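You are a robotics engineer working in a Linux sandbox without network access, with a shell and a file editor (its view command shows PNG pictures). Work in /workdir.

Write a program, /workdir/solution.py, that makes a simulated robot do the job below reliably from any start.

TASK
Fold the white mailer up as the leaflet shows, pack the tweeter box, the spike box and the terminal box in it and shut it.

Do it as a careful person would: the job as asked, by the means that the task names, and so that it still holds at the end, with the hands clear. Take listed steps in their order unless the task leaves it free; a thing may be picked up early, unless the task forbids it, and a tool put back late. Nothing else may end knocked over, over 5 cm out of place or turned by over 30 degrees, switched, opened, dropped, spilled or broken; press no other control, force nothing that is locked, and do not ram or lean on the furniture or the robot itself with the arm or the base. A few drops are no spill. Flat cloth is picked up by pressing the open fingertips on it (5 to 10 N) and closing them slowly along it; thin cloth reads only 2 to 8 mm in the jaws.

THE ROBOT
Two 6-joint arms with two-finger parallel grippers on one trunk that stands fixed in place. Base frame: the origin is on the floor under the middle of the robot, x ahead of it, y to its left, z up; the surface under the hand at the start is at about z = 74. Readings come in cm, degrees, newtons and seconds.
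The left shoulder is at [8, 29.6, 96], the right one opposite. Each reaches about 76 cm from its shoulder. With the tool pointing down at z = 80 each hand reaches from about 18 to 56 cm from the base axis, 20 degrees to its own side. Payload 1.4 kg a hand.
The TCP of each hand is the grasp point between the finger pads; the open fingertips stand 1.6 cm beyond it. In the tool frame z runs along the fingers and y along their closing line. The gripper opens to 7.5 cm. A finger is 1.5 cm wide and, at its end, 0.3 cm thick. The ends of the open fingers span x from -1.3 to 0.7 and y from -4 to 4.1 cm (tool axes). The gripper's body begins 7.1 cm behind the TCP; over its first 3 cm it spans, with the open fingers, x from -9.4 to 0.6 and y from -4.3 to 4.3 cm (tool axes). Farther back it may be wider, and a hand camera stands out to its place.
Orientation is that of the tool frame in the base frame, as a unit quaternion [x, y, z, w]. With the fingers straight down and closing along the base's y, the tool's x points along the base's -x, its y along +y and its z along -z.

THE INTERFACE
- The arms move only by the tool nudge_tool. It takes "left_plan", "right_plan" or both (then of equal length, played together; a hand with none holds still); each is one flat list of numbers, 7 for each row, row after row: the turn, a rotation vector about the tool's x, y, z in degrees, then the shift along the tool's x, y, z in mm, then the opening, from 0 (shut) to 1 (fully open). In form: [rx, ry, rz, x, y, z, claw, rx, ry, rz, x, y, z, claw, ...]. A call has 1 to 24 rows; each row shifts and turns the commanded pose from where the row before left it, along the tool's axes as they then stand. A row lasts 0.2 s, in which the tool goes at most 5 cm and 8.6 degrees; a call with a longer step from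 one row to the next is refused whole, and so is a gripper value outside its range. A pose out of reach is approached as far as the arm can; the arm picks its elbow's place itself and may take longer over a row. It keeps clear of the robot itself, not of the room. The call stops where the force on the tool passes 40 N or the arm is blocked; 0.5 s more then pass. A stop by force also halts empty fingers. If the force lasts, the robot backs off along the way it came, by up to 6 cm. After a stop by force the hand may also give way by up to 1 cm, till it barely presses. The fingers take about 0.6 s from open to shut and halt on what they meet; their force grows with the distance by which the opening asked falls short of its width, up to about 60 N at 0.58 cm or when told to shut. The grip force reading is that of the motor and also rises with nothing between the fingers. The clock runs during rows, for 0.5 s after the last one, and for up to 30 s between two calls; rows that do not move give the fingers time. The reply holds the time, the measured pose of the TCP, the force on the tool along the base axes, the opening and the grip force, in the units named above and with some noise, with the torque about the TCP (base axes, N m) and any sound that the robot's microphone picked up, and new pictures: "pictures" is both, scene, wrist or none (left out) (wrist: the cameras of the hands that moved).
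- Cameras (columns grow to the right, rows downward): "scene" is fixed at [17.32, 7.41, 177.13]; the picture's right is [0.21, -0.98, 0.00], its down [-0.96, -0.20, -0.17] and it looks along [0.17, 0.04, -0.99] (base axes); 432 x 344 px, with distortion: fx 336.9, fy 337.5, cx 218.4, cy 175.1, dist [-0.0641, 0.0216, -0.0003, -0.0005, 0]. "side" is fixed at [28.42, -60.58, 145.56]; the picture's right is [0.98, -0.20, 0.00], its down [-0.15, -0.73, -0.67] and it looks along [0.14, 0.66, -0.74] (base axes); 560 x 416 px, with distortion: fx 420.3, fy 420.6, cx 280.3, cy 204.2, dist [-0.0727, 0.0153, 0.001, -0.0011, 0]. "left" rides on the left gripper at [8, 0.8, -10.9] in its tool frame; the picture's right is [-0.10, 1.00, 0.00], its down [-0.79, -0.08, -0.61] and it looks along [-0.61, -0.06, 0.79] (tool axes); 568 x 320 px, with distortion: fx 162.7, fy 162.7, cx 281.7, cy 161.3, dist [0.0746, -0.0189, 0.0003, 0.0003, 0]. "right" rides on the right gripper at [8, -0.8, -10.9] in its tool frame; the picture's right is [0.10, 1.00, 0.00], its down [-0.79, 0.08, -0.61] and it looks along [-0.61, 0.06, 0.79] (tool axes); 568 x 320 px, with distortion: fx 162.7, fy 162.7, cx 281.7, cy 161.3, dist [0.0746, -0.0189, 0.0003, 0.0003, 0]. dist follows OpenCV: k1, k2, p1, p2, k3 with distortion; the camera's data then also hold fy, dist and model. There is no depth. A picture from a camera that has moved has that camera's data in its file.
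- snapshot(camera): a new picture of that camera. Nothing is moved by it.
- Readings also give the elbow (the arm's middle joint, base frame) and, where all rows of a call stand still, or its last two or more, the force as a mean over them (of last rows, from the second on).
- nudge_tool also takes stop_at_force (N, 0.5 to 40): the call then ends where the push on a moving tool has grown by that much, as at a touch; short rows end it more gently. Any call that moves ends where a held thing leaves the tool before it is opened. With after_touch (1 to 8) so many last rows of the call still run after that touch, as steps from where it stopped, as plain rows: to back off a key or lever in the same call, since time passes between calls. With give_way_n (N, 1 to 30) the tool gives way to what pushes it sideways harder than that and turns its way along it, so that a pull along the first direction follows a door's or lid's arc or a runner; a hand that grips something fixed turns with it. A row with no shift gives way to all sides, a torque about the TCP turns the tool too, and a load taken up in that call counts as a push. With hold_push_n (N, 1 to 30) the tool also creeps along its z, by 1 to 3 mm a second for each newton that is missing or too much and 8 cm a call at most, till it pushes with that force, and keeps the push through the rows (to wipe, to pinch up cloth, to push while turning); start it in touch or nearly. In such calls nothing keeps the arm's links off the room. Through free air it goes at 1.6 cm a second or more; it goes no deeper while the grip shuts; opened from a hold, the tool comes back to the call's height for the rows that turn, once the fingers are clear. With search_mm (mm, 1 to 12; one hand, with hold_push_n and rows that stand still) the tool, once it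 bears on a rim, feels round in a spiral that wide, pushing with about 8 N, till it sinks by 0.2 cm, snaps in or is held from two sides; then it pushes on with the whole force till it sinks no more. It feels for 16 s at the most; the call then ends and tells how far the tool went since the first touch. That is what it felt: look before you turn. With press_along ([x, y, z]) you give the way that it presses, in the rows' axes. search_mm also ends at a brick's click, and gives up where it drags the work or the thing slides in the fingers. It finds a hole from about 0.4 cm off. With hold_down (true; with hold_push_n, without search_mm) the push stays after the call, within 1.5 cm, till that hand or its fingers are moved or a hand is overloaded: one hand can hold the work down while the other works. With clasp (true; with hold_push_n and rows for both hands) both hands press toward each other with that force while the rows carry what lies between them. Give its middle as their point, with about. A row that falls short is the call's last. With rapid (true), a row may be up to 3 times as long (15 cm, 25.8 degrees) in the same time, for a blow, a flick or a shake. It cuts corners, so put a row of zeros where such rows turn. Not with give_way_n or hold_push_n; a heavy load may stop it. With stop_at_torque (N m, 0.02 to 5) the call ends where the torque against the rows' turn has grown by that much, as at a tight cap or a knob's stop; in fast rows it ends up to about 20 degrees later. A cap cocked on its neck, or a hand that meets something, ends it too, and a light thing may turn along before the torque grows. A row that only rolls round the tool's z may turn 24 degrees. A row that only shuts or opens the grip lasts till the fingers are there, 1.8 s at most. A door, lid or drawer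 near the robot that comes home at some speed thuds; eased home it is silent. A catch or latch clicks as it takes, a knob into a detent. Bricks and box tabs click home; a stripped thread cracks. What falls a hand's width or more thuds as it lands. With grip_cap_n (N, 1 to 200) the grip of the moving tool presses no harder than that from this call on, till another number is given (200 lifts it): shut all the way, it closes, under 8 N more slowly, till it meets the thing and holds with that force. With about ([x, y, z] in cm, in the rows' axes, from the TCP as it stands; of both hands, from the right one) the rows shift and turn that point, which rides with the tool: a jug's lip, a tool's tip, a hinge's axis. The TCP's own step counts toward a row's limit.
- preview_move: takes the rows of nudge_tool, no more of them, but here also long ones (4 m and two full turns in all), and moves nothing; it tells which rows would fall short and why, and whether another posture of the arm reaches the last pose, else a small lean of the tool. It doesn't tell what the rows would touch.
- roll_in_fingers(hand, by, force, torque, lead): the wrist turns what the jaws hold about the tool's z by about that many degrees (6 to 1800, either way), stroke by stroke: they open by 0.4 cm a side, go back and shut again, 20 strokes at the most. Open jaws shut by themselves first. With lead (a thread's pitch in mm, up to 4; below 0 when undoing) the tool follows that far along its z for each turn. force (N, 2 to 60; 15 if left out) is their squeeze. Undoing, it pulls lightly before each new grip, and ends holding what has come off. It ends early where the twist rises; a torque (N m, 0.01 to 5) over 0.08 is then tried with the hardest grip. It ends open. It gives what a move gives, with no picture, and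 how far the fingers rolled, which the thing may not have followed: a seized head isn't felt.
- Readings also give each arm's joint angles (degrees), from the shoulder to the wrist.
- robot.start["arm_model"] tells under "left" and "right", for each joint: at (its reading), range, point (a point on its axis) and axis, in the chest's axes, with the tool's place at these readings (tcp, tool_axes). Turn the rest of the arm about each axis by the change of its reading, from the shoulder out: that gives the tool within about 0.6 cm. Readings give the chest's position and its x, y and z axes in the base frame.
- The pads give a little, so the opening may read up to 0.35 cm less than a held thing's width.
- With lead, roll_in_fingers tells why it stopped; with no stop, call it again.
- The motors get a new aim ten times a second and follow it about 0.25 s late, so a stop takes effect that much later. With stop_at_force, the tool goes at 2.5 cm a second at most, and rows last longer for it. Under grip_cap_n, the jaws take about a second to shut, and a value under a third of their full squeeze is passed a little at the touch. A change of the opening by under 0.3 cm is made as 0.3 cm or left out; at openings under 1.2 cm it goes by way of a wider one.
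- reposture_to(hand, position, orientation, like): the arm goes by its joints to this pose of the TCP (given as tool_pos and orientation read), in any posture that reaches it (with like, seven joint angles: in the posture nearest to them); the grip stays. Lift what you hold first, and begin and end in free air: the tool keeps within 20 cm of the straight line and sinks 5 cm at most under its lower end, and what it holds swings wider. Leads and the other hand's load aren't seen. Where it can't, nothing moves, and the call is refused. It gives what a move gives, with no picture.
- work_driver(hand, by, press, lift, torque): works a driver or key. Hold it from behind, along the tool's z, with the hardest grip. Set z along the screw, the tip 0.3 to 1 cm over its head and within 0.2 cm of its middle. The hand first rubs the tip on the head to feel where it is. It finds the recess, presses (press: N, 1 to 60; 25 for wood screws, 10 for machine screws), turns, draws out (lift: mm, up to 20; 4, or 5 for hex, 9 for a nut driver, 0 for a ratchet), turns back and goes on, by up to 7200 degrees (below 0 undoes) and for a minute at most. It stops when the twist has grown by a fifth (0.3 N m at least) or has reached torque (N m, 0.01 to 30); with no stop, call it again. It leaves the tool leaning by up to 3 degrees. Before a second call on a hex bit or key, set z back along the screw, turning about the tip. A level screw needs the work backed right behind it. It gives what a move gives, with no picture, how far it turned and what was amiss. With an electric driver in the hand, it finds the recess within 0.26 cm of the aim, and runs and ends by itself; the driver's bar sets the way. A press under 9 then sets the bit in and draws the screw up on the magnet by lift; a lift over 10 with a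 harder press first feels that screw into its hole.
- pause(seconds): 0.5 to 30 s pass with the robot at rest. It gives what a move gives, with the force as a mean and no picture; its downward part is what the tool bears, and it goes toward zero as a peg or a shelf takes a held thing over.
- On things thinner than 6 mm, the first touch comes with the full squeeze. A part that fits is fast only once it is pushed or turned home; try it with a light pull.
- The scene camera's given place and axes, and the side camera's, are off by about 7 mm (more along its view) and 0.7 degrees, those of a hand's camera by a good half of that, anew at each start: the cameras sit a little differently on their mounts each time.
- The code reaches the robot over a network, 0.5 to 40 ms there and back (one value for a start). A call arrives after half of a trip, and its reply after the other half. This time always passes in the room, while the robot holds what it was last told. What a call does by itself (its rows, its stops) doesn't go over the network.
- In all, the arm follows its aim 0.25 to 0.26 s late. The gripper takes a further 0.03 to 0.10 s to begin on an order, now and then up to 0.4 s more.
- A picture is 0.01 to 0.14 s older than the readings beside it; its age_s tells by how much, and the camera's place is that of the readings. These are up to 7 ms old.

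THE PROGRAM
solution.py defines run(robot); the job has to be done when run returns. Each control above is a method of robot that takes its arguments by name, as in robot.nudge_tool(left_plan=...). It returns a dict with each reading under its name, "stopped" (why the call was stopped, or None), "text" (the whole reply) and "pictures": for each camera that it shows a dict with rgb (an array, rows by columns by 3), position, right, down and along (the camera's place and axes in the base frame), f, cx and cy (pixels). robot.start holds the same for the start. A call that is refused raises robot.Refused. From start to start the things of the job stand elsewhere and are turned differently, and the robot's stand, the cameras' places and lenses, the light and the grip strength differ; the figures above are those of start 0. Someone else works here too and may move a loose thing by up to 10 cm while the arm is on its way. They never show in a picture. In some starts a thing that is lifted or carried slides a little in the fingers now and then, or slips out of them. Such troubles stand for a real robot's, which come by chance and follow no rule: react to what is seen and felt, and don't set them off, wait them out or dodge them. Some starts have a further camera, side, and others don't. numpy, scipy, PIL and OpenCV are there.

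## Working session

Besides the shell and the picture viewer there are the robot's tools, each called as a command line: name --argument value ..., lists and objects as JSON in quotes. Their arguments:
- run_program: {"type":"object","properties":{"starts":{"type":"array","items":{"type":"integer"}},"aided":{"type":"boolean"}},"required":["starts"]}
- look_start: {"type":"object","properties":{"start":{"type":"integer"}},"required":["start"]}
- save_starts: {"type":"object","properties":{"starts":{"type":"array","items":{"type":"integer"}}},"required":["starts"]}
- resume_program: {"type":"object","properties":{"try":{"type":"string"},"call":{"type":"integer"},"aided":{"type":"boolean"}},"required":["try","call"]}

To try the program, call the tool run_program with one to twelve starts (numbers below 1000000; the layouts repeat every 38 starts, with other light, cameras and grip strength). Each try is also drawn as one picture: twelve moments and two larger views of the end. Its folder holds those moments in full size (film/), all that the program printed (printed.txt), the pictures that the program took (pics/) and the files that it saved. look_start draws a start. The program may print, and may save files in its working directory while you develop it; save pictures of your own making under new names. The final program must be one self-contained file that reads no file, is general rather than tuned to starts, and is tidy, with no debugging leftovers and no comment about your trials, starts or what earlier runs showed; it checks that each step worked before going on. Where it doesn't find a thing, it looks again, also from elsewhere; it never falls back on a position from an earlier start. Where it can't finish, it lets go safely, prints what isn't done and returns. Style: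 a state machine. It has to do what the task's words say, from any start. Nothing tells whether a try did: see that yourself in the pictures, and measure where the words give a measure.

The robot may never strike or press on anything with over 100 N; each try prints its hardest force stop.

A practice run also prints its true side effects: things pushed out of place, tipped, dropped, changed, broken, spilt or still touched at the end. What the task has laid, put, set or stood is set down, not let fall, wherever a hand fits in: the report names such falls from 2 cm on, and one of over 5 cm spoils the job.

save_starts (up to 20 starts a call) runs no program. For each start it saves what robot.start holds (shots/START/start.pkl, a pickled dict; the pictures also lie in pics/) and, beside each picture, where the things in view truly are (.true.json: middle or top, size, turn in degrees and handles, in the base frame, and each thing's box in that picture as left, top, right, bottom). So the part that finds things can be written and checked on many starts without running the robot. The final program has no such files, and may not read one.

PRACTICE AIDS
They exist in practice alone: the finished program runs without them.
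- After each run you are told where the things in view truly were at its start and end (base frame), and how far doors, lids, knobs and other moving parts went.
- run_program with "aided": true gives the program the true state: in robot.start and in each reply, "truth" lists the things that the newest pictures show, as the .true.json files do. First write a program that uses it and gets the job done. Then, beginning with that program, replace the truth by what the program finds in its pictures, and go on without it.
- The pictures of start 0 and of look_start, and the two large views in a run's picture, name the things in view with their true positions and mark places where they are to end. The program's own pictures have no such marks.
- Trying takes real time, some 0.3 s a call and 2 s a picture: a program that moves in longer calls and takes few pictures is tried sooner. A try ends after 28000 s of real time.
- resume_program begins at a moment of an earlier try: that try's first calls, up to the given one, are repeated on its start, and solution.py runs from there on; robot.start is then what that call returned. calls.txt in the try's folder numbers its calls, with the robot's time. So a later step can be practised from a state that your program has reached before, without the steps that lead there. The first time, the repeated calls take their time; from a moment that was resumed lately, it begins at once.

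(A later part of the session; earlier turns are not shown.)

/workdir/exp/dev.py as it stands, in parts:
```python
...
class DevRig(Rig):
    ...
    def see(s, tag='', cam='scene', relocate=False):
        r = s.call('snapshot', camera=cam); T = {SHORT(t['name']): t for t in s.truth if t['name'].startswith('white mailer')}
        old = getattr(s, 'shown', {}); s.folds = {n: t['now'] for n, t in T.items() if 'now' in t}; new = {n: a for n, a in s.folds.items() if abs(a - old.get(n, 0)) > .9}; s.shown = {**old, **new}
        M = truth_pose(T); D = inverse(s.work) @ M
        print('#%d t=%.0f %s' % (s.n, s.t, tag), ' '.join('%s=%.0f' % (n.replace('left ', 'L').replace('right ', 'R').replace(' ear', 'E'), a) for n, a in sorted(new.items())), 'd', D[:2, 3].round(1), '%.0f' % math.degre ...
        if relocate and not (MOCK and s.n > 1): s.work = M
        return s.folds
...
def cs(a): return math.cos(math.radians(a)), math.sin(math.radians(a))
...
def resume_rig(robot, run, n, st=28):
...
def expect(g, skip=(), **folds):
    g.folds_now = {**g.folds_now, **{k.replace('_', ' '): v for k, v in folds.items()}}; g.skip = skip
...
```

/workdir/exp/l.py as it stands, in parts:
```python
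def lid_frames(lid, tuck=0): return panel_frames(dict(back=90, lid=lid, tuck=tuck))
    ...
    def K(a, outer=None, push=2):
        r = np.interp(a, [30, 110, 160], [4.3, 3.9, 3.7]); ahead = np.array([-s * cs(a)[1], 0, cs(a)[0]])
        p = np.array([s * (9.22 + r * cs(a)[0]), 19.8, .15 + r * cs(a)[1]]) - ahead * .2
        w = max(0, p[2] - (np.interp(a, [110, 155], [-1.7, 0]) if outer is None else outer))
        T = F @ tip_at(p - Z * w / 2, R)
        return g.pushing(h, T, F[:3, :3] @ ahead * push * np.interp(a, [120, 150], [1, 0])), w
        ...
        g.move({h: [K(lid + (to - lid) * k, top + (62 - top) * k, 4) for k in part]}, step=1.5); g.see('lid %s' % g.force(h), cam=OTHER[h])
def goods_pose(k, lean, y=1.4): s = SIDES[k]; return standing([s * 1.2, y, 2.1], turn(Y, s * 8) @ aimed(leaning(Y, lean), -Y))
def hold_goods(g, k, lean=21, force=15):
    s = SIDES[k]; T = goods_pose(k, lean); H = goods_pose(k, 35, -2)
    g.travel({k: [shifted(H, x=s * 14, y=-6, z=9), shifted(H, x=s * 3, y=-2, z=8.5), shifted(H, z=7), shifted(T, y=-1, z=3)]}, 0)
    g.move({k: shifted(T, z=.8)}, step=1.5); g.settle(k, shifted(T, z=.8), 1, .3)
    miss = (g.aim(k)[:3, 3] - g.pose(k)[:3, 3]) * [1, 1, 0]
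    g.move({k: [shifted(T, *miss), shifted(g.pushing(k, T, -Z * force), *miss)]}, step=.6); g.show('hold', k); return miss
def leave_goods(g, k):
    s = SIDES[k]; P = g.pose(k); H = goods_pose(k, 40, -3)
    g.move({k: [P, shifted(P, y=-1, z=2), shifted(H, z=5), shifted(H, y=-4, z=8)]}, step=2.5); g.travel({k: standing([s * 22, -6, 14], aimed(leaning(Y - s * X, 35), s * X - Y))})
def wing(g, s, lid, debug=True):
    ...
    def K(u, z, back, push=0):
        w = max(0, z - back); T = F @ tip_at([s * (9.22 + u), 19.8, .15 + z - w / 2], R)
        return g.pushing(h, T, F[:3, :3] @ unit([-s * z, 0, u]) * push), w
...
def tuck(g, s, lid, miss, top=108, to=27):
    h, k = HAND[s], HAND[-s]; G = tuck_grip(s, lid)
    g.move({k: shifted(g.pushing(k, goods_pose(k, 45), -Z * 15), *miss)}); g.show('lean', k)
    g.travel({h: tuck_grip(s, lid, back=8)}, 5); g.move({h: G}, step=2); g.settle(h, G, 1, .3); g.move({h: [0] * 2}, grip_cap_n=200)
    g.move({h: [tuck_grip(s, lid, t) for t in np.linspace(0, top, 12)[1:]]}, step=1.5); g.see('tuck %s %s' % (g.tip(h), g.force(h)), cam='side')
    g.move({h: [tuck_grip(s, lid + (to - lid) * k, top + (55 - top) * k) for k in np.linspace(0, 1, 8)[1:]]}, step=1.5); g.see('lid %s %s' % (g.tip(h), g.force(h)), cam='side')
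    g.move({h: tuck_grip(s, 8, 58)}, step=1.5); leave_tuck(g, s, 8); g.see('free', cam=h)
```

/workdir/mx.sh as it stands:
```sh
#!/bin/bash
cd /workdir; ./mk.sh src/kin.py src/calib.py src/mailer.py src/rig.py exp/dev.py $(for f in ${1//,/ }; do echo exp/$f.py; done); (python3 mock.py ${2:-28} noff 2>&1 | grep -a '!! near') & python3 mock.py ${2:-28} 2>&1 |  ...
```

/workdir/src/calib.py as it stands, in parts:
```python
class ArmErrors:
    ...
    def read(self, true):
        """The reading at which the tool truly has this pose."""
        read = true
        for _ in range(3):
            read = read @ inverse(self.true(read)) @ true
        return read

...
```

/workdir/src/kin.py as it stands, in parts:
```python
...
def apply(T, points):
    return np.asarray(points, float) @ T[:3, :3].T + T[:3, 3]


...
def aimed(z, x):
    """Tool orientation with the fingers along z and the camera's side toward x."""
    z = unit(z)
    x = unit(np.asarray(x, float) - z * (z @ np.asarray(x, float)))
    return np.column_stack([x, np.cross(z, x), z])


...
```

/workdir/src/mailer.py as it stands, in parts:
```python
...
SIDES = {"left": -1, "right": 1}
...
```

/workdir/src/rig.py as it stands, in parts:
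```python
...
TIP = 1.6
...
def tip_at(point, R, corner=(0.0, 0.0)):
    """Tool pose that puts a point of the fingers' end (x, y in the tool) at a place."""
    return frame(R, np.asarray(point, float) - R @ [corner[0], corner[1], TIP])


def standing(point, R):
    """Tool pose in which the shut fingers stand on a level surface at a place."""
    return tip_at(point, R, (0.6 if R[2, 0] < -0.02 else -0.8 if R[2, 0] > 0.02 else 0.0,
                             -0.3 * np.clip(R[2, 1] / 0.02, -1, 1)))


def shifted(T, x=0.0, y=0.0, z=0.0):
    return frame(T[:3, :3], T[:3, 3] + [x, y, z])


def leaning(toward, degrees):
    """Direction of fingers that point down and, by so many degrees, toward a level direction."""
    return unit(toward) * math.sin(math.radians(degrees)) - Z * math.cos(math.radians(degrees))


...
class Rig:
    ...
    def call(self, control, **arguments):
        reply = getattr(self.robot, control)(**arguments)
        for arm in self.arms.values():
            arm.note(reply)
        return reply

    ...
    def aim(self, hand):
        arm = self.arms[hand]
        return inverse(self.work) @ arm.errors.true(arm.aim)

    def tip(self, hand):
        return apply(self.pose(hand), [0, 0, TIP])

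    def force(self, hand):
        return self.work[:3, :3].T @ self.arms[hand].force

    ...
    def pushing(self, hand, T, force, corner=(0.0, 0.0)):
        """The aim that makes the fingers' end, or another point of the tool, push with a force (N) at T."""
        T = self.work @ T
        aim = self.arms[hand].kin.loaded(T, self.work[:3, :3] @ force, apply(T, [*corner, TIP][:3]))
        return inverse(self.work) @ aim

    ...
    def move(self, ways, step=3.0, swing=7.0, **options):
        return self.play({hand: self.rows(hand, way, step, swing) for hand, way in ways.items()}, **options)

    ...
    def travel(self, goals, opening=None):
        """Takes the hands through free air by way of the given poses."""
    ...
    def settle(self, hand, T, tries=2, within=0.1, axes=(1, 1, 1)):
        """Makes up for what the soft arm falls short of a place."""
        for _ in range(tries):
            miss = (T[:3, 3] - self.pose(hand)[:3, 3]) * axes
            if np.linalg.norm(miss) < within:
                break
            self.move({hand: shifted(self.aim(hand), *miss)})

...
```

```bash
cd /workdir && cat exp/h.py exp/i.py exp/j.py exp/k.py; ls runs | tail -5; ls runs/071_start28 runs/071_start28/pics | head -40
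```

```text
def level_pose(x, y, yaw): return frame(turn(Z, yaw), [x, y, 74.0])
OTHER = {'left': 'right', 'right': 'left'}; HAND = {-1: 'left', 1: 'right'}
def let_go(g, h, c, a, d=2):
    here = g.pose(h); g.move({h: [here, shifted(here, *c.along(a) * d)]}, step=1.2)
def front_pry(g, n):
    k, h = HAND[n], HAND[-n]; c = Crease((3 * n, -5.9), -Y, 7.25)
    g.travel({h: standing([3 * n, -15, 6], aimed(-Z, n * X))}, 0)
    hold(g, k, (3 * n, 3.5), 27, aimed(leaning(-Y - .2 * n * X, 28), n * X), side=-Y * 5)
    dz, a = pry(g, h, c, n * X, 13, 3.2, 45); let_go(g, h, c, a, 1.5); lift_off(g, k, 4)
    return dz
def back_pry(g, n):
    h, k = HAND[n], HAND[-n]
    g.travel({h: standing([3 * n, 28, 10], aimed(-Z, n * X))})
    hold(g, k, (3 * n, -2.8), 25, aimed(leaning(Y, 38), n * X), side=Y * 4)
    c = Crease((3 * n, 12.6), Y, 18.7)
    dz, a = pry(g, h, c, n * X, 10, 1.1, 40, give=.5); let_go(g, h, c, a, 2.5); g.see('rel', cam=h)
    return dz
def back(g, n, dz, stage=0):
    h = HAND[n]; c = Crease((3 * n, 5.9), Y, 7.3)
    tilt = lambda a: np.interp(a, [0, 30, 60, 90, 160], [50, 64, 66, 55, 30])
    P = lambda a, r=5.5: shifted(tip_at(c.at(a, r, -.3), aimed(leaning(-Y, tilt(a)), n * X)), z=dz)
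    W = lambda a: g.pushing(h, P(a), c.ahead(a) * np.interp(a, [60, 80, 130, 150, 160], [1.5, 3.5, 5, 18, 24]))
    Q = lambda y, z, t: shifted(tip_at([3 * n, y, z], aimed(leaning(-Y, t), n * X)), z=dz)
    if stage < 1:
        g.move({h: [(P(8, 29), 0), P(2.5, 27), P(3, 23.5)]}, step=1.5)
        g.move({h: [P(a, 22.5) for a in range(10, 111, 10)] + [P(a, 21) for a in range(95, 49, -15)] + [Q(22, 8, 64), Q(17, 4, 66)]}, step=3.5)
        g.move({h: [Q(10.8, 2.7, 66), P(45, 5.2), P(58, 5.2)]}, step=1.5)
    g.move({h: [W(a) for a in range(70, 161, 10)]}, step=1.2); g.call('pause', seconds=4); g.see('at %.0f r %.1f %s' % (*angle_of(c, g.tip(h)), g.force(h)), cam='side')
    g.move({h: [P(a) for a in range(150, 69, -20)] + [shifted(P(70), y=7)]}, step=2); g.see('back', cam=h)
def front(g, n, dz, stage=0):
    k, h = HAND[n], HAND[-n]; c = Crease((3 * n, -5.9), -Y, 7.25); x = n * X
    tilt = lambda a: np.interp(a, [0, 90, 160], [52, 58, 42])
    P = lambda a, r=5.3: shifted(tip_at(c.at(a, r, -.3), aimed(leaning(Y, tilt(a)), x)), z=dz)
    W = lambda a: g.pushing(h, P(a), c.ahead(a) * np.interp(a, [130, 150, 160], [3.5, 16, 20]))
    if stage < 1:
        lift_off(g, h, 4)
        g.travel({h: [shifted(P(8, 9), z=4), P(8, 9)], k: [standing([10 * n, 20, 12], aimed(leaning(-Y, 50), x)), standing([14 * n, 16, 23], aimed(leaning(-x - Y, 35), x)), standing([14 * n, 3, 23], aimed(leaning(-x, 20), x)), standing([4 * n, .5, 14], aimed(-Z, x))]}, 0)
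        hold(g, k, (3 * n, 2.5), 20, aimed(leaning(-Y, 3), x), side=-Y * 3); g.see('held', cam=k)
    g.settle(h, P(8, 9), 1); g.move({h: P(9, 5.6)}, step=1.2)
    g.move({h: [W(a) for a in range(20, 141, 10)]}, step=1.2)
    here = g.pose(k); g.move({k: [here, shifted(here, z=6), shifted(here, y=1, z=16)]}, step=2.5)
    g.move({h: [W(150), W(162)]}, step=1); g.call('pause', seconds=3); g.see('over %.0f r %.1f %s' % (*angle_of(c, g.tip(h) - Z * dz), g.force(h)), cam='side')
    g.move({h: [P(a) for a in range(150, 69, -20)] + [shifted(P(70), y=-5)]}, step=2); g.see('front')
def swing(g, n):
    h, k, x = HAND[n], HAND[-n], n * X; G = tip_at([5 * n, -5.9, 5.0], aimed(leaning(-x, 15), x))
    g.travel({k: [standing([3 * n, -22, 12], aimed(leaning(Y, 30), x)), standing([6 * n, -26, 20], aimed(-Z, x))], h: [shifted(G, y=4, z=8), shifted(G, z=4)]}, 4.5)
    g.move({h: G}, step=1.5); g.settle(h, G, 1, .2); g.move({h: 0}); g.show('grip', h)
    M, goal = g.work, level_pose(37, 0, -90); A = g.aim(h)
    g.move({h: [inverse(M) @ blend(M, goal, (1 - cs(180 * s)[0]) / 2) @ A for s in np.linspace(0, 1, 21)[1:]]}, step=2.5, swing=8)
    g.work = goal; g.move({h: 4.5}); lift_off(g, h, 5); g.see('B', relocate=True)
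def hold_base(g, s, force=22, come=True):
    k = HAND[-s]; R = aimed(leaning(s * X, 20), -s * X)
    if come: g.travel({k: [standing([-s * 16, -3, 15], aimed(leaning(s * X, 10), -s * X - Y)), standing([-s * 6, 0, 11], R)]}, 0)
    hold(g, k, (-s * 6, 0), force, R, side=s * X * 3)
def ear(g, s, e, dz=0, top=155, debug=False):
    h = HAND[s]; hinge_at = np.array([s * 9.99, e * 6.0, 0]); z = 1.9
    along = lambda a: s * X * cs(a)[0] - e * Y * cs(a)[1]; ahead = lambda a: -s * X * cs(a)[1] - e * Y * cs(a)[0]
    R = aimed(leaning(-s * X, 45), Z); at = lambda p: rolled(g, h, tip_at(p + Z * (z + dz), R))
    P = lambda a: at(hinge_at + along(a) * 4.3 - ahead(a) * .4)
    S = at(np.array([s * 12.5, e * 12, 0]))
    g.travel({h: [shifted(S, x=s * 5.5, z=1.5)]}, 0); g.move({h: S}, step=2); g.settle(h, S, 1, .2, (0, 0, 1)); check(g, 'ear', dict(back=90, lid=-12, front=90), [h])
    miss = (g.aim(h)[2, 3] - g.pose(h)[2, 3]) * .5
    W = lambda a: shifted(g.pushing(h, P(a), ahead(a) * 2), z=miss)
    for A in ([range(-45, 1, 15), range(15, 46, 15), range(60, 91, 15), range(105, 136, 15), range(145, top + 1, 10)] if debug else [list(range(-45, top, 15)) + [top]]):
        g.move({h: [W(a) for a in A]}, step=1.2); check(g, 'ear', dict(back=90, lid=-12, front=90), [h])
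        if debug: g.see('%s %s' % (g.tip(h), g.force(h)), cam=h)
    g.call('pause', seconds=2)
    g.move({h: [P(a) for a in range(top - 20, 59, -25)] + [shifted(P(60), x=s * 6)]}, step=2); g.see('ear')
def side_pry(g, s):
    h = HAND[s]; c = Crease((s * 17.3, 0), s * X, 7.9)
    g.travel({h: standing([s * 24, 0, 8], aimed(leaning(-s * X, 13), -Y))})
    dz, a = pry(g, h, c, -Y, 8, 1.9, 45, give=.2); let_go(g, h, c, a); g.see('rel', cam=h)
    return dz
def ear(g, s, e, dz=0, debug=False, top=160):
    h = HAND[s]; pivot = np.array([s * 9.99, e * 5.9, 0])
    along = lambda a: s * X * cs(a)[0] - e * Y * cs(a)[1]; ahead = lambda a: -s * X * cs(a)[1] - e * Y * cs(a)[0]
    def K(a, outer=None, push=2):
        r = np.interp(a, [30, 75, 110, 150], [4.0, 3.6, 3.2, 3.0]); R = aimed(leaning(-s * X, np.interp(a, [60, 120], [42, 45])), Z)
        p = pivot + along(a) * r - ahead(a) * .2 + Z * (2.5 + dz)
        w = max(0, (np.interp(a, [110, 150], [7.6, 6.15]) if outer is None else outer) - e * p[1])
        T = rolled(g, h, tip_at(p + e * Y * w / 2, R, (.3, 0)))
        return g.pushing(h, T, ahead(a) * push * np.interp(a, [120, 150], [1, 0])), w
    S = shifted(K(-50, push=0)[0], y=e * 2.5)
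    g.travel({h: [shifted(S, x=s * 5.5, z=1.5)]}, 0); g.move({h: S}, step=2)
    W = K
    for A in [range(-50, 11, 15), range(25, 56, 15), range(70, 101, 15), range(112, 137, 12), [148, top, top]] if debug else [list(range(-50, 101, 15)) + [112, 124, 136, 148, top, top]]:
        g.move({h: [W(a) for a in A]}, step=1.2)
        if debug: g.see('%s %s g %s' % (g.tip(h), g.force(h), g.arms[h].opening), cam=h)
    g.call('pause', seconds=2)
    g.move({h: [W(a, 6.0, 0) for a in (145, 130, 115, 100, 85, 85)]}, step=1.2)
    if debug: g.see('back', cam=h)
    T, w = W(80, 7.2, 0); g.move({h: [(T, w), shifted(T, x=s * 7, z=1)]}, step=2); g.see('ear', cam=h)

def finger(g, s, which, u, z, tilt, w, fu=0, fz=0, y=-2.5):
    R = turn(X, 8) @ aimed(leaning(-s * X, tilt), -Y); corner = (0, which * np.sign(R[:, 1] @ X) * s * w / 2)
    return g.pushing(HAND[s], tip_at([s * u, y, z], R, corner), np.array([s * fu, 0, fz]), corner), w
def finger_at(g, s, which):
    h = HAND[s]; T = g.pose(h); p = apply(T, [0, which * np.sign(T[:3, 1] @ X) * s * g.arms[h].opening / 2, TIP]); return np.array([p[0] * s, p[2]])
def side_lift(g, s, debug=True):
    h = HAND[s]; K = lambda *k: finger(g, s, 1, *k, y=-1)[0]; S = K(26.4, .05, 13, 7.5)
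    g.travel({h: [shifted(S, z=8), shifted(S, z=4)]}, 7.5)
    g.move({h: shifted(S, z=1)}, step=1.5); g.settle(h, shifted(S, z=1), 1, .2)
    miss = g.aim(h)[:3, 3] - g.pose(h)[:3, 3]; miss[2] = min(0, miss[2])
    g.move({h: [shifted(S, *miss - Z * .5), shifted(K(24.7, .05, 13, 7.5, -8, -2), *miss)]}, step=.5)
    du, dz = (finger_at(g, s, 1) - [25.2, .05]) * (not MOCK); print('  in', du, dz, g.force(h))
    O = lambda u, z, t, fu, fz: K(u + du, z + dz, t, 7.5, fu, fz)
    A = lambda a, r, t: O(10.33 + r * cs(a)[0], .15 + r * cs(a)[1], t, -1.3 * cs(a)[1], 1.3 * cs(a)[0])
    ways = [[O(25.2, .05, 13, -8, -1), O(25.2, .6, 13, -8, 1.2), O(25.05, 1.5, 16, -7, 1.5)], [O(24.85, 2.2, 28, -5, 1.2)], [O(24.6, 2.5, 40, -3, 1.2)], [O(23.5, 2.5, 52, -1.5, 1.2)], [A(13, 12, 58)], [A(a, 12, 58) for a in (25, 38, 50, 62)]]
    for way in ways if debug else [sum(ways, [])]:
        g.move({h: way}, step=.7 if way is not ways[-1] else 1.5)
        if debug: g.see('%s %s' % (finger_at(g, s, 1), g.force(h)), cam=h)
    g.move({h: [A(48, 12.5, 58), A(32, 13, 58), A(22, 17.5, 58)]}, step=2); g.see('rel', cam=h)
    return dz
def side_roll(g, s, dz=0, debug=True):
    h = HAND[s]; K = lambda u, z, *k: finger(g, s, -1, u, z + dz, *k)
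    def A(cu, cz, a, r, t, w, f): return K(cu + r * cs(a)[0], cz + r * cs(a)[1], t, w, -f * cs(a)[1], f * cs(a)[0])
    def go(way, tag, step=1.5, cam=h):
        g.move({h: way}, step=step)
        if debug: g.see('%s is %s F %s g %s' % (tag, finger_at(g, s, -1), g.force(h), g.arms[h].opening), cam=cam)
    B = lambda *k: A(10.33, .15, *k); C = lambda *k: A(10.33, 7.45, *k)
    D = lambda a, r, f: A(9.65, 7.45, a, r, 0, min(7.5, np.interp(a, [180, 215], [12, 10.3]) - 9.65 - r * cs(a)[0]), f)
    go([B(18, 17.5, 58, 0, 0), B(20, 14, 58, 0, 0), B(25, 11.2, 60, 0, 0)], 'under', 2)
    go([B(45, 11.2, 60, 0, .5), B(65, 11.2, 55, 2, 1), B(80, 11.2, 48, 5, 1), B(90, 11.2, 42, 7.5, 1.5)], 'up')
    go([C(105, 3.8, 38, 7.5, 3.5), C(125, 3.8, 30, 7.5, 3.5)], 'top', .8)
    go([C(150, 4, 18, 7.5, 2), C(175, 4.2, 8, 7.5, 2)], 'flat', .8, 'side')
    go([D(195, 3.8, 4), D(215, 3.8, 3)], 'over', .8)
    go([D(230, 4, 2), D(245, 4.2, 1)], 'down', .8, 'side')
    T = tip_at([s * 10, -2.5, 3 + dz], turn(X, 8) @ aimed(-Z, -Y)); go([(T, 1.3)], 'near', .8); go([(T, 0)] * 4, 'squeeze')
    go([3] * 3, 'open')
def side_pry(g, s):
    h = HAND[s]; c = Crease((s * 17.3, -2.5), s * X, 7.9)
    g.travel({h: standing([s * 24, -2.5, 8], aimed(leaning(-s * X, 13), -Y))})
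    dz, a = pry(g, h, c, -Y, 8, 1.9, 55, tilt=15, give=.1, w=4); let_go(g, h, c, a); g.see('rel', cam=h)
    return dz
def side_roll(g, s, dz=0, debug=True):
    h = HAND[s]; K = lambda u, z, *k: finger(g, s, -1, u, z + dz, *k)
    def A(cu, cz, a, r, t, w, f): return K(cu + r * cs(a)[0], cz + r * cs(a)[1], t, w, -f * cs(a)[1], f * cs(a)[0])
    def go(way, tag, step=1.5, cam=h):
        g.move({h: way}, step=step)
        if debug: g.see('%s is %s F %s g %s' % (tag, finger_at(g, s, -1), g.force(h), g.arms[h].opening), cam=cam)
    B = lambda *k: A(10.33, .15, *k); C = lambda *k: A(10.1, 7.9, *k)
    D = lambda a, r, f: A(9.8, 7.8, a, r, 0, min(7.5, np.interp(a, [180, 215], [12, 10.3]) - 9.8 - r * cs(a)[0]), f)
    go([K(27.5, 4, 45, 0), K(27.3, 1.5, 55, 0), K(24.3, 1.5, 55, 0)], 'under', 1.5)
    go([B(20, 13.3, 56, 0, .5), B(45, 12.6, 60, 0, 1), B(65, 12.2, 55, 2, 1), B(80, 12, 48, 5, 1), B(92, 11.8, 42, 7.5, 1.5)], 'up')
    go([C(115, 3.8, 34, 7.5, 2), C(140, 3.8, 24, 7.5, 2)], 'top', .8)
    go([C(160, 3.8, 14, 7.5, 2), C(180, 3.8, 6, 7.5, 2)], 'flat', .8, 'side')
    go([D(200, 3.8, 2), D(218, 3.8, 2)], 'over', .8)
    go([D(232, 4, 2), D(245, 4.3, 1)], 'down', .8, 'side')
    T = tip_at([s * 10, -2.5, 3 + dz], turn(X, 8) @ aimed(-Z, -Y)); go([(T, 1.3)], 'near', .8); go([(T, 0)] * 4, 'squeeze')
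    go([3] * 3, 'open')
def side_roll(g, s, dz=0, debug=True, d=2.6):
    h = HAND[s]; K = lambda u, z, *k: finger(g, s, -1, u, z + dz, *k)
    def A(cu, cz, a, r, t, w, f): return K(cu + r * cs(a)[0], cz + r * cs(a)[1], t, w, -f * cs(a)[1], f * cs(a)[0])
    def go(way, tag, step=1.5, cam=h):
        g.move({h: way}, step=step)
        if debug: g.see('%s is %s F %s g %s' % (tag, finger_at(g, s, -1), g.force(h), g.arms[h].opening), cam=cam)
    B = lambda *k: A(10.33, .15, *k)
    C = lambda a, t, out, f: A(10.33, 7.45, a, d, t, min(7.5, (out - 10.33 - d * cs(a)[0]) / cs(t)[0]), f)
    go([K(27.5, 4, 45, 0), K(27.3, 1.5, 55, 0), K(24.3, 1.5, 55, 0)], 'under', 1.5)
    go([B(20, 13.3, 58, 0, .5), B(40, 12.8, 62, 0, 1), B(60, 12.4, 62, 0, 1)], 'lift', 2)
    go([B(40, 12.4, 64, 0, 0), B(27, 11.5, 66, 0, 0), B(24, 9.5, 66, 0, 0)], 'free', 2)
    go([B(40, 9.5, 64, 0, .7), B(60, 9.5, 56, 0, 1.3), B(80, 9.5, 42, 2, 1.3), B(97, 9.5, 28, 4.5, 2.5)], 'up')
    go([C(125, 24, 13, 5)], 'top', .8); go([C(145, 20, 12.5, 5)], 'top', .8); go([C(165, 15, 12, 4.5)], 'top', .8); go([C(185, 8, 11.3, 4.5)], 'top', .8)
    go([C(205, 2, 10.8, 4)], 'top', .8); go([C(222, 0, 10.5, 3)], 'top', .8)
    T = lambda z: tip_at([s * 10, -2.5, z + dz], turn(X, 8) @ aimed(-Z, -Y)); go([(T(5), 1.5)], 'near', .8); go([(T(3.5), 1.5), (T(2), 1.5)], 'deep', .8); go([0] * 4, 'squeeze')
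    go([4] * 3, 'open')
PALM = (.3, 0, -7.1)
def side_roll(g, s, dz=0, debug=True):
    h = HAND[s]; K = lambda u, z, *k: finger(g, s, -1, u, z + dz, *k)
    def go(way, tag, step=1.5, cam=h):
        g.move({h: way}, step=step)
        if debug: g.see('%s is %s F %s g %s' % (tag, finger_at(g, s, -1), g.force(h), g.arms[h].opening), cam=cam)
    go([K(27.5, 4, 45, 0), K(27.3, .3, 55, 0), K(25, .3, 56, 0), K(22.6, .4, 56, 0, -1.5), K(21, 2.7, 58, 0, -1, .5), K(19.2, 5.7, 60, 0, -1, .5), K(16.4, 8.6, 60, 0, -1, .5)], 'lift', 1.5)
    go([K(13.1, 10.1, 56, 2.5, -1, 0), K(10, 10.4, 48, 6, -1, 0)], 'up', 1)
    go([K(8.2, 10, 44, 6.2, -1, -1), K(7.2, 9.1, 40, 5.6, -1.5, -1.5)], 'top', .8)
    go([K(6.7, 7.4, 27, 5, -1, -2), K(7.2, 5.4, 14, 3.8, -.5, -2), K(8.1, 4.2, 5, 2.5, 0, -2), K(8.4, 3.6, 0, 2.1, 0, -1)], 'down', .8)
    g.move({h: [0] * 4}, grip_cap_n=200); g.see('squeeze %s' % g.arms[h].opening, cam=h)
def side_press(g, s, dz=0):
    h = HAND[s]; u = s * g.tip(h)[0] if not MOCK else 10
    def P(z, f=0):
        R = turn(X, 38) @ aimed(-Z, -Y); return g.pushing(h, frame(R, [s * u, -2.6, z + dz] - R @ PALM), -Z * f, PALM)
    g.move({h: [1.6] * 2 + [P(9.3), P(8.2, 3)]}, step=1.2); g.see('on %s F %s' % (apply(g.pose(h), PALM), g.force(h)), cam=h)
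    g.move({h: [1.02] * 3})
    for f in range(8, 36, 5):
        r = g.move({h: P(8.0, f)}, step=.8); g.see('%s %s F %s g %s' % (f, apply(g.pose(h), PALM), g.force(h), g.arms[h].opening), cam=h)
        if 'click' in r['text'] or g.force(h)[2] > 31 or (MOCK and f > 20): break
    g.move({h: [1.6] * 3}, grip_cap_n=200); g.see('loose', cam=h)
    g.move({h: [P(9.5), 4.5, shifted(P(9.5), z=7.5)]}, step=2); g.see('side', cam=h)
def grasp_pose(g, h, p, yaw, lean=24):
    C = [tip_at(p, aimed(leaning(a, lean), -a)) for a in (turn(Z, yaw) @ X, turn(Z, yaw) @ -X)]
    return max(C, key=lambda G: min(g.arms[h].margin(g.as_read(h, shifted(G, z=z))) for z in (0, 5)))
def pick(g, h, name):
    t = [t for t in g.truth if t['name'] == name][0]; c = apply(inverse(g.work), t['centre']); yaw = t['yaw'] - math.degrees(math.atan2(g.work[1, 0], g.work[0, 0])) + (90 if t['size'][0] < t['size'][1] else 0)
    G = grasp_pose(g, h, [c[0], c[1], .6], yaw)
    g.travel({h: shifted(G, z=4.5)}, 7.5); g.move({h: shifted(G, z=.6)}, step=1.2); g.settle(h, G, 2, .15)
    g.move({h: [0] * 2}, grip_cap_n=25); g.show('picked', h); z = g.tip(h)[2]
    g.move({h: shifted(g.aim(h), z=4)}, step=1.5); return z
def put(g, h, G, w):
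    g.move({h: shifted(G, z=.8)}, step=1.5); g.settle(h, shifted(G, z=.15), 2, .15); g.move({h: [w] * 2}, grip_cap_n=200); g.show('put', h)
def hold_base(g, s, force=22, come=True):
    k = HAND[-s]; R = aimed(leaning(s * X, 15), -s * X)
    if come: g.travel({k: [standing([-s * 12, -3, 16], aimed(leaning(s * X, 10), -s * X - Y)), standing([-s * 4.5, 0, 11], R)]}, 0)
    hold(g, k, (-s * 4.5, -.5), force, R, side=s * X * 3)
def pack(g, h, name, x, tilt, width):
    s = SIDES[h]
    z = pick(g, h, name); R = turn(Y, -tilt) @ aimed(leaning(Y, 24), -Y)
    G = tip_at([x, .4, z + CARD + abs(cs(tilt)[1]) * width / 2], R); P = g.pose(h)
    O = tip_at([s * 17, -1, 11], aimed(leaning(Y, 24), -Y))
    g.travel({h: [shifted(O, x=s * 7, z=-5), O, shifted(G, z=9.5, y=-.5)]}); g.see('over', cam=h)
    g.move({h: shifted(G, z=3)}, step=2); g.settle(h, shifted(G, z=2.5), 1, .15)
    put(g, h, G, width + .8)
    A = g.aim(h); g.move({h: [shifted(A, *-A[:3, 2] * 2), shifted(A, x=-np.sign(tilt) * 1.5, y=-1, z=10)]}, step=2); g.see('packed', cam=h)
    for t in g.truth:
        if t['name'].endswith(' box'): print('   ', t['name'], apply(inverse(g.work), t['centre']), t['yaw'], t.get('tilt'))
067_start28
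068_start28
069_start28
070_start28
071_start28
runs/071_start28:
calls.txt
film
film.png
log.pkl
pics
printed.txt
solution.py

runs/071_start28/pics:
345_scene.json
345_scene.png
346_scene.json
346_scene.png
354_left.json
354_left.png
361_left.json
361_left.png
363_scene.json
363_scene.png
369_right.json
369_right.png
373_left.json
373_left.png
375_left.json
375_left.png
377_left.json
377_left.png
382_left.json
382_left.png
388_right.json
388_right.png
392_right.json
392_right.png
394_right.json
394_right.png
396_right.json
396_right.png
401_right.json
401_right.png
```

View /workdir/start0/pics/000_side.png

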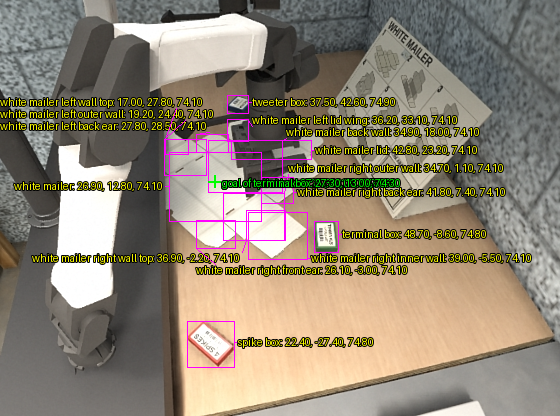

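```bash
cd /workdir && python3 - <<'E'
s=open('exp/l.py').read()
s=s.replace("def goods_pose(k, lean, y=1.4)","def goods_pose(k, lean, y=.9)").replace("def hold_goods(g, k, lean=21","def hold_goods(g, k, lean=24")
s=s.replace("H = goods_pose(k, 35, -2)","H = goods_pose(k, 30, -1)").replace("shifted(H, x=s * 14, y=-6, z=9), shifted(H, x=s * 3, y=-2, z=8.5)","shifted(H, x=s * 14, y=-3, z=9.5), shifted(H, x=s * 3, y=-1, z=8.5)")
s=s.replace("H = goods_pose(k, 40, -3)","H = goods_pose(k, 32, -1.5)").replace("shifted(H, y=-4, z=8)]}","shifted(H, y=-1.5, z=8.5)]}").replace("standing([s * 22, -6, 14], aimed(leaning(Y - s * X, 35)","standing([s * 22, -3, 14], aimed(leaning(Y - s * X, 30)")
s=s.replace("goods_pose(k, 45)","goods_pose(k, 42)").replace("to=27","to=24")
open('exp/l.py','w').write(s)
E
./mx.sh lib,h,i,j,k,l,l1
```

```text
  !! body 0.0 left call 337
  !! body -1.0 left call 348
mock done 31 calls 63.899999999999984
  !! near call 308 r plate-lid 0.5 row 3
  !! near call 316 l finger-lid -0.1 row 3; l finger-tuck -0.1 row 3
  !! near call 319 l finger-lid -0.1 row 0; l finger-tuck 0.2 row 1
  !! near call 321 r plate-lid 0.4 row 0
  !! near call 332 r finger-lid -0.1 row 3; r finger-tuck -0.1 row 3
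  !! near call 335 r finger-lid -0.1 row 0; r finger-tuck 0.2 row 1
  !! near call 341 r finger-right wing -0.1 row 19
  !! near call 343 r finger-right wing -0.1 row 0
  !! near call 348 l arm-tuck -1.7 row 0
  !! near call 349 l finger-tuck -0.1 row 0; l finger-left wing -0.0 row 1
```

```bash
cd /workdir && python3 - <<'E'
s=open('exp/l.py').read()
s=s.replace("goods_pose(k, 42)","goods_pose(k, 39)")
s=s.replace("g.move({k: [P, shifted(P, y=-1, z=2), shifted(H, z=5), shifted(H, y=-1.5, z=8.5)]}, step=2.5)","g.move({k: [P, shifted(P, y=.3, z=2), shifted(H, y=.5, z=5), shifted(H, y=-1.5, z=8.5)]}, step=2.5)")
open('exp/l.py','w').write(s)
E
./mx.sh lib,h,i,j,k,l,l1 | head -3
```

```text
  !! body 0.5 left call 337
  !! body 0.5 left call 348
mock done 31 calls 63.69999999999998
```

resume_program --try "071_start28" --call 303 --aided true

```text
start 28: the program ran to its end; ended at 514 s after 52 calls; force stops 0; side effects: none; picture: runs/072_start28/film.png
truly, at the start (base frame, cm): white mailer middle [35.5, 1.8, 74.1], turned -90.0 degrees; tweeter box middle [50.2, 34.7, 74.9], turned 11.0 degrees; white mailer inside top [35.9, 1.8, 74.3], turned -90.0 degrees; spike box middle [58.6, -23.6, 74.8], turned 80.0 degrees; terminal box middle [41.7, -29.9, 74.8], turned 43.0 degrees; white mailer left outer wall middle [35.4, 15.8, 74.1], turned to -0.0 degrees (shut 90.0, open 0.0); white mailer left front ear middle [26.0, 14.4, 74.1], turned to -0.0 degrees (shut 90.0, open 0.0); white mailer left wall top middle [35.4, 19.8, 74.1], turned to 0.0 degrees (shut 90.0, open 0.0); red lead middle [36.4, -63.0, 74.3]; white mailer front wall middle [25.9, 1.8, 74.1], turned to -0.0 degrees (shut 90.0, open 0.0); white mailer left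 back ear middle [44.8, 14.5, 74.1], turned to 0.0 degrees (shut 90.0, open 0.0); white mailer left inner wall middle [35.4, 23.7, 74.1], turned to 0.0 degrees (shut 90.0, open 0.0); white mailer back wall middle [45.0, 1.8, 74.1], turned to -0.0 degrees (shut 90.0, open 0.0); red plug middle [48.8, -60.6, 74.7], turned -90.0 degrees; red plug middle [48.8, -65.4, 74.7], turned -90.0 degrees; white mailer right front ear middle [26.1, -10.9, 74.1], turned to -0.0 degrees (shut 90.0, open 0.0)
truly, at the end (base frame, cm): white mailer middle [38.1, -1.1, 74.1], turned -91.0 degrees; tweeter box middle [37.9, -0.8, 75.2], turned -4.0 degrees; white mailer inside top [38.5, -1.1, 74.3], turned -91.0 degrees; spike box middle [38.8, 5.0, 75.1], turned -9.0 degrees; terminal box middle [38.4, -7.4, 75.1], turned 2.0 degrees; white mailer right lid wing middle [41.5, -10.0, 87.3], turned to 99.2 degrees (shut 90.0, open 0.0); white mailer tuck flap middle [42.7, -1.2, 95.5], turned to 41.3 degrees (shut 90.0, open 0.0); white mailer right wall top middle [37.9, -11.1, 81.5], turned to 83.1 degrees (shut 90.0, open 0.0); white mailer lid middle [44.4, -1.2, 87.2], turned to -3.4 degrees (shut 90.0, open 0.0); white mailer left wall top middle [38.3, 8.9, 81.5], turned to 89.2 degrees (shut 90.0, open 0.0); white mailer left lid wing middle [41.9, 7.6, 87.3], turned to 99.1 degrees (shut 90.0, open 0.0); white mailer right inner wall middle [37.9, -10.8, 77.9], turned to 96.3 degrees (shut 90.0, open 0.0); white mailer right outer wall middle [37.9, -11.5, 77.8], turned to 89.7 degrees (shut 90.0, open 0.0); white mailer left outer wall middle [38.3, 9.2, 77.8], turned to 89.6 degrees (shut 90.0, open 0.0); white mailer left inner wall middle [38.3, 8.5, 77.9], turned to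 90.3 degrees (shut 90.0, open 0.0); white mailer back wall middle [44.0, -1.2, 77.8], turned to 89.8 degrees (shut 90.0, open 0.0)
truly, parts that move: white mailer left outer wall turns from 90 (shut) to 0 (open) degrees: -0 at the start, -0 to 89.6 on the way, 89.6 at the end; white mailer left front ear turns from 90 (shut) to 0 (open) degrees: -0 at the start, -0 to -0 on the way, -0 at the end; white mailer left wall top turns from 90 (shut) to 0 (open) degrees: 0 at the start, 0 to 89.6 on the way, 89.2 at the end; white mailer front wall turns from 90 (shut) to 0 (open) degrees: -0 at the start, -0 to 90.8 on the way, 90.5 at the end; white mailer left back ear turns from 90 (shut) to 0 (open) degrees: 0 at the start, 0 to 89.5 on the way, 89.5 at the end; white mailer left inner wall turns from 90 (shut) to 0 (open) degrees: 0 at the start, 0 to 90.3 on the way, 90.3 at the end; white mailer back wall turns from 90 (shut) to 0 (open) degrees: -0 at the start, -0 to 90.8 on the way, 89.8 at the end; white mailer right front ear turns from 90 (shut) to 0 (open) degrees: -0 at the start, -0 to 89.5 on the way, 89.5 at the end
#304 t=36  LbackE=90 Linner=90 Louter=90 Ltop=90 lid=-19 RbackE=90 Rinner=96 Router=90 Rtop=84 d [0. 0.] 0 
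  hold r tip [1.17 1.05 2.28] aim [ 5.52 -3.48 -2.4 ] F [ 0.6 -0.5 14.7] g 0.0
#309 t=446  back=89 front=91 RfrontE=90 d [0. 0.] 0 
#313 t=453 [-11.74  20.51   0.41] [-1.9  2.4 -1. ] g 6.01 Lwing=63 lid=-18 d [0. 0.] 0 
#315 t=455 [-8.45 20.61  0.2 ] [-1.9  2.1 -0.6] g 6.59 Lwing=99 d [0. 0.] 0 
  >>316 stopped in row 5 (left hand): the held thing left the tool; the commanded pose is now the measured one
#318 t=459 [-6.54 20.71 -0.39] [-8.9  0.6  5.5] g 0.55 Lwing=172 lid=-10 tuck=-1 d [0.3 0.5] 2 
#321 t=463 wing Lwing=99 lid=-16 d [0.3 0.5] 2 
#324 t=468   d [0.3 0.5] 2 
  hold l tip [-1.08  1.23  1.85] aim [-5.35 -3.38 -2.62] F [-1.5 -1.1 15.8] g 0.0
#331 t=483 [11.76 19.34  0.66] [ 1.99  2.53 -0.7 ] g 5.96 Rwing=60 d [-0. -0.] -0 
#333 t=485 [ 8.24 19.39  0.36] [ 1.65  1.44 -0.9 ] g 6.65 lid=-18 Rwing=101 d [-0. -0.] -0 
  >>334 stopped in row 5 (right hand): the held thing left the tool; the commanded pose is now the measured one
#336 t=489 [ 6.58 19.43 -0.1 ] [ 5.86  1.8  -0.1 ] g 0.53 lid=-8 Rwing=172 d [-0.3  0.5] -2 
#339 t=493 wing lid=-15 Rwing=99 d [-0.3  0.5] -2 
#340 t=493   d [-0.3  0.5] -2 
  lean l tip [-0.83  0.97  1.89] aim [-6.23 -4.48 -3.4 ] F [ 1.5  0.5 14.8] g 0.0
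#347 t=504 tuck [ 3.43  6.65 19.13] [ 1.57 -3.86  1.8 ] back=86 lid=-1 tuck=93 d [-0.5  0.9] 2 
  >>348 the left forearm leant on something, up to 14 N
#349 t=506 lid [ 4.21  1.29 19.12] [-1.67  6.86  0.  ] back=91 lid=11 tuck=70 d [ 0.3 -0. ] -4 
  >>350 the left forearm leant on something, up to 16 N
#352 t=509 free back=90 lid=2 tuck=47 d [0.3 0.1] -3 
#355 t=514  lid=-3 tuck=41 d [0.3 0.1] -3
```

View /workdir/runs/072_start28/film.png

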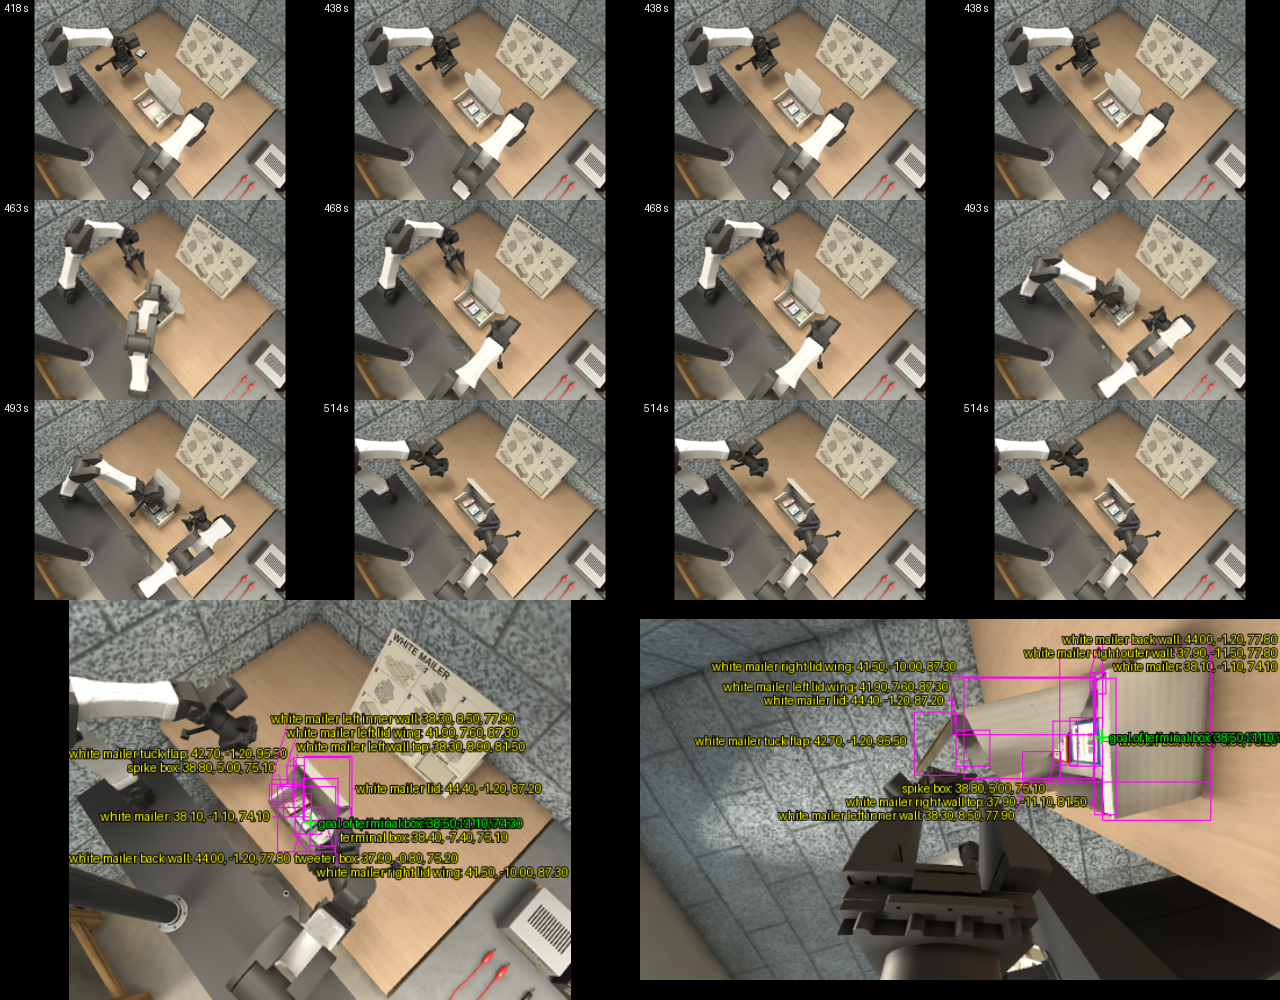

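```bash
cd /workdir && cat > exp/m.py <<'E'
def astride(s, lid, tuck, r, b=None, tilt=None, w=None, x=2):
    F = lid_frames(lid, tuck); front = apply(F['tuck'], [s * x, 24.66 + r, 0])
    if b is not None: back = apply(F['lid'], [s * x, 24.66 - b, 0])
    if tilt is not None:
        across = np.array([0, cs(tilt)[0], cs(tilt)[1]]) * w
        front, back = (front, front + across) if b is None else (back - across, back)
    d = back - front; R = aimed(np.cross(d, X), s * X)
    return tip_at((front + back) / 2, R), np.linalg.norm(d)
def shut(g, s, lid, tuck, debug=True):
    h = HAND[s]; K = lambda *a, **k: astride(s, *a, **k)
    def go(way, tag, step=1.2, cam='side'):
        g.move({h: way}, step=step)
        if debug: g.see('%s is %s aim %s F %s g %s' % (tag, g.tip(h), apply(g.aim(h), [0, 0, TIP]), g.force(h), g.arms[h].opening), cam=cam)
    S = K(lid, tuck, 5, tilt=-8, w=6.5)[0]
    g.travel({h: [shifted(S, x=s * 14, y=-2, z=3), shifted(S, z=3)]}, 6.5); g.settle(h, shifted(S, z=3), 1, .3)
    go([K(lid, tuck, 5, tilt=-8, w=6.5), K(lid + 6, tuck + 14, 5, tilt=-8, w=6.5), K(10, 68, 5, tilt=-8, w=6.5), K(15, 80, 5, tilt=-6, w=6.3)], 'level')
    go([K(22, 90, 5, 1.8), K(32, 98, 4.8, 3)], 'astride', cam=h)
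    go([K(44, 106, 4.5, 3.8)], 'near')
    go([K(54, 113, 4.3, 4.2)], 'enter')
    go([K(62, 108, 4, 4.2)], 'in', cam=h)
    go([K(64, 108, 4, 4.2, 15, 7.5), K(75, 90, 4, 3.8, 5, 7.5)], 'push')
    T = K(90, 90, 4, 3.5, 0, 7.5)[0]
    go([K(85, 90, 4, 3.5, 0, 7.5), g.pushing(h, T, -Z * 10)], 'home')
    g.call('pause', seconds=2)
    go([T, shifted(T, z=3), shifted(T, z=10)], 'off'); g.call('pause', seconds=3); g.see('later', cam=h)
E
cat > exp/m1.py <<'E'
def run(robot):
    g = resume_rig(robot, '072', 355); g.see(relocate=True)
    expect(g, ('base', 'lid', 'tuck', 'wing'), front=90, back=90, lid=-3, tuck=41, left_wing=99, right_wing=99, **{f'{s}_{k}': 90 for s in SIDES for k in ('front_ear', 'back_ear', 'outer', 'top', 'inner')})
    shut(g, -1, -3, 41)
E
./mx.sh lib,h,l,m,m1
```

```text
mock done 10 calls 16.400000000000002
```

```bash
cd /workdir && sed -i "s|    shut(g, -1, -3, 41)|    g.move({'right': shifted(g.aim('right'), x=10)}); shut(g, -1, -3, 41)|" exp/m1.py && ./mx.sh lib,h,l,m,m1
```

```text
mock done 11 calls 17.700000000000003
```

resume_program --try "072_start28" --call 355 --aided true

```text
start 28: the program ran to its end; ended at 541 s after 23 calls; force stops 0; side effects: none; picture: runs/073_start28/film.png
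truly, at the start (base frame, cm): white mailer middle [35.5, 1.8, 74.1], turned -90.0 degrees; tweeter box middle [50.2, 34.7, 74.9], turned 11.0 degrees; white mailer inside top [35.9, 1.8, 74.3], turned -90.0 degrees; spike box middle [58.6, -23.6, 74.8], turned 80.0 degrees; terminal box middle [41.7, -29.9, 74.8], turned 43.0 degrees; white mailer left outer wall middle [35.4, 15.8, 74.1], turned to -0.0 degrees (shut 90.0, open 0.0); white mailer left front ear middle [26.0, 14.4, 74.1], turned to -0.0 degrees (shut 90.0, open 0.0); white mailer left wall top middle [35.4, 19.8, 74.1], turned to 0.0 degrees (shut 90.0, open 0.0); red lead middle [36.4, -63.0, 74.3]; white mailer front wall middle [25.9, 1.8, 74.1], turned to -0.0 degrees (shut 90.0, open 0.0); white mailer left back ear middle [44.8, 14.5, 74.1], turned to 0.0 degrees (shut 90.0, open 0.0); white mailer left inner wall middle [35.4, 23.7, 74.1], turned to 0.0 degrees (shut 90.0, open 0.0); white mailer back wall middle [45.0, 1.8, 74.1], turned to -0.0 degrees (shut 90.0, open 0.0); red plug middle [48.8, -60.6, 74.7], turned -90.0 degrees; red plug middle [48.8, -65.4, 74.7], turned -90.0 degrees; white mailer right front ear middle [26.1, -10.9, 74.1], turned to -0.0 degrees (shut 90.0, open 0.0)
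truly, at the end (base frame, cm): white mailer middle [39.9, -1.4, 74.1], turned -94.0 degrees; spike box middle [40.8, 4.7, 75.1], turned -12.0 degrees; terminal box middle [39.9, -7.8, 75.1], turned 0.0 degrees; white mailer tuck flap middle [33.6, -1.0, 88.5], turned to 46.4 degrees (shut 90.0, open 0.0); white mailer lid middle [41.3, -1.4, 85.2], turned to 48.8 degrees (shut 90.0, open 0.0); white mailer left lid wing middle [40.1, 7.4, 83.1], turned to 99.0 degrees (shut 90.0, open 0.0); white mailer front wall middle [34.1, -1.0, 77.8], turned to 90.5 degrees (shut 90.0, open 0.0); white mailer left wall top middle [40.5, 8.6, 81.5], turned to 88.9 degrees (shut 90.0, open 0.0); white mailer right lid wing middle [39.0, -10.1, 83.1], turned to 99.1 degrees (shut 90.0, open 0.0); white mailer right wall top middle [39.3, -11.4, 81.5], turned to 82.8 degrees (shut 90.0, open 0.0); white mailer left inner wall middle [40.5, 8.3, 77.9], turned to 90.5 degrees (shut 90.0, open 0.0); white mailer left outer wall middle [40.6, 9.0, 77.8], turned to 89.6 degrees (shut 90.0, open 0.0); white mailer back wall middle [45.7, -1.7, 77.8], turned to 91.0 degrees (shut 90.0, open 0.0); white mailer right outer wall middle [39.3, -11.7, 77.8], turned to 89.7 degrees (shut 90.0, open 0.0); red plug middle [48.8, -60.6, 74.7], turned -90.0 degrees; red lead middle [36.4, -63.0, 74.3]
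truly, parts that move: white mailer left outer wall turns from 90 (shut) to 0 (open) degrees: -0 at the start, -0 to 89.6 on the way, 89.6 at the end; white mailer left front ear turns from 90 (shut) to 0 (open) degrees: -0 at the start, -0 to 89.5 on the way, 89.5 at the end; white mailer left wall top turns from 90 (shut) to 0 (open) degrees: 0 at the start, 0 to 89.6 on the way, 88.9 at the end; white mailer front wall turns from 90 (shut) to 0 (open) degrees: -0 at the start, -0 to 90.8 on the way, 90.5 at the end; white mailer left back ear turns from 90 (shut) to 0 (open) degrees: 0 at the start, 0 to 89.5 on the way, 89.5 at the end; white mailer left inner wall turns from 90 (shut) to 0 (open) degrees: 0 at the start, 0 to 90.5 on the way, 90.5 at the end; white mailer back wall turns from 90 (shut) to 0 (open) degrees: -0 at the start, -0 to 91.1 on the way, 91 at the end; white mailer right front ear turns from 90 (shut) to 0 (open) degrees: -0 at the start, -0 to -0 on the way, -0 at the end
#356 t=36  Linner=90 Louter=90 Ltop=89 Lwing=99 lid=-3 RbackE=90 Rinner=96 Router=90 Rtop=83 Rwing=99 tuck=41 d [0.3 0.1] -3 
#361 t=522 level is [-2.26  1.25 17.99] aim [-2.07  1.01 17.7 ] F [-1.08 -0.82  1.6 ] g 6.47 back=91 front=90 LbackE=90 lid=24 tuck=63 d [0. 0.] 0 
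#363 t=523 astride is [-2.44 -2.13 14.33] aim [-2.   -1.19 14.45] F [2.1  0.24 3.4 ] g 5.49 lid=44 tuck=70 d [0. 0.] 0 
#365 t=526 near is [-2.4  -2.83 11.95] aim [-2.   -1.86 12.47] F [1.5  0.23 2.2 ] g 5.19 lid=58 d [0.1 0.8] 0 
#367 t=528 enter is [-2.54 -2.75 10.35] aim [-2.   -2.17 10.94] F [1.   0.02 2.3 ] g 4.9 lid=67 tuck=66 d [0.2 1.9] -3 
#369 t=529 in is [-2.53 -3.12  9.59] aim [-2.   -2.73  9.96] F [ 0.91 -0.58  1.3 ] g 4.9 LfrontE=90 lid=72 tuck=62 d [0.2 1.9] -3 
#371 t=530 push is [-2.02 -4.84  9.68] aim [-2.   -5.18  9.27] F [-2.19 -0.44  1.6 ] g 7.5 tuck=47 d [0.2 1.9] -2 
#373 t=532 home is [-2.04 -5.19  8.28] aim [-2.43 -6.74  5.11] F [-0.78 -1.12 13.7 ] g 7.49 lid=81 d [0.2 1.9] -2 
#376 t=537 off is [-2.32 -5.94 16.85] aim [-2.   -5.79 17.62] F [-1.67 -1.33 -1.7 ] g 7.5 lid=49 d [0.2 1.8] -2 
#378 t=541 later  d [0.2 1.8] -2
```

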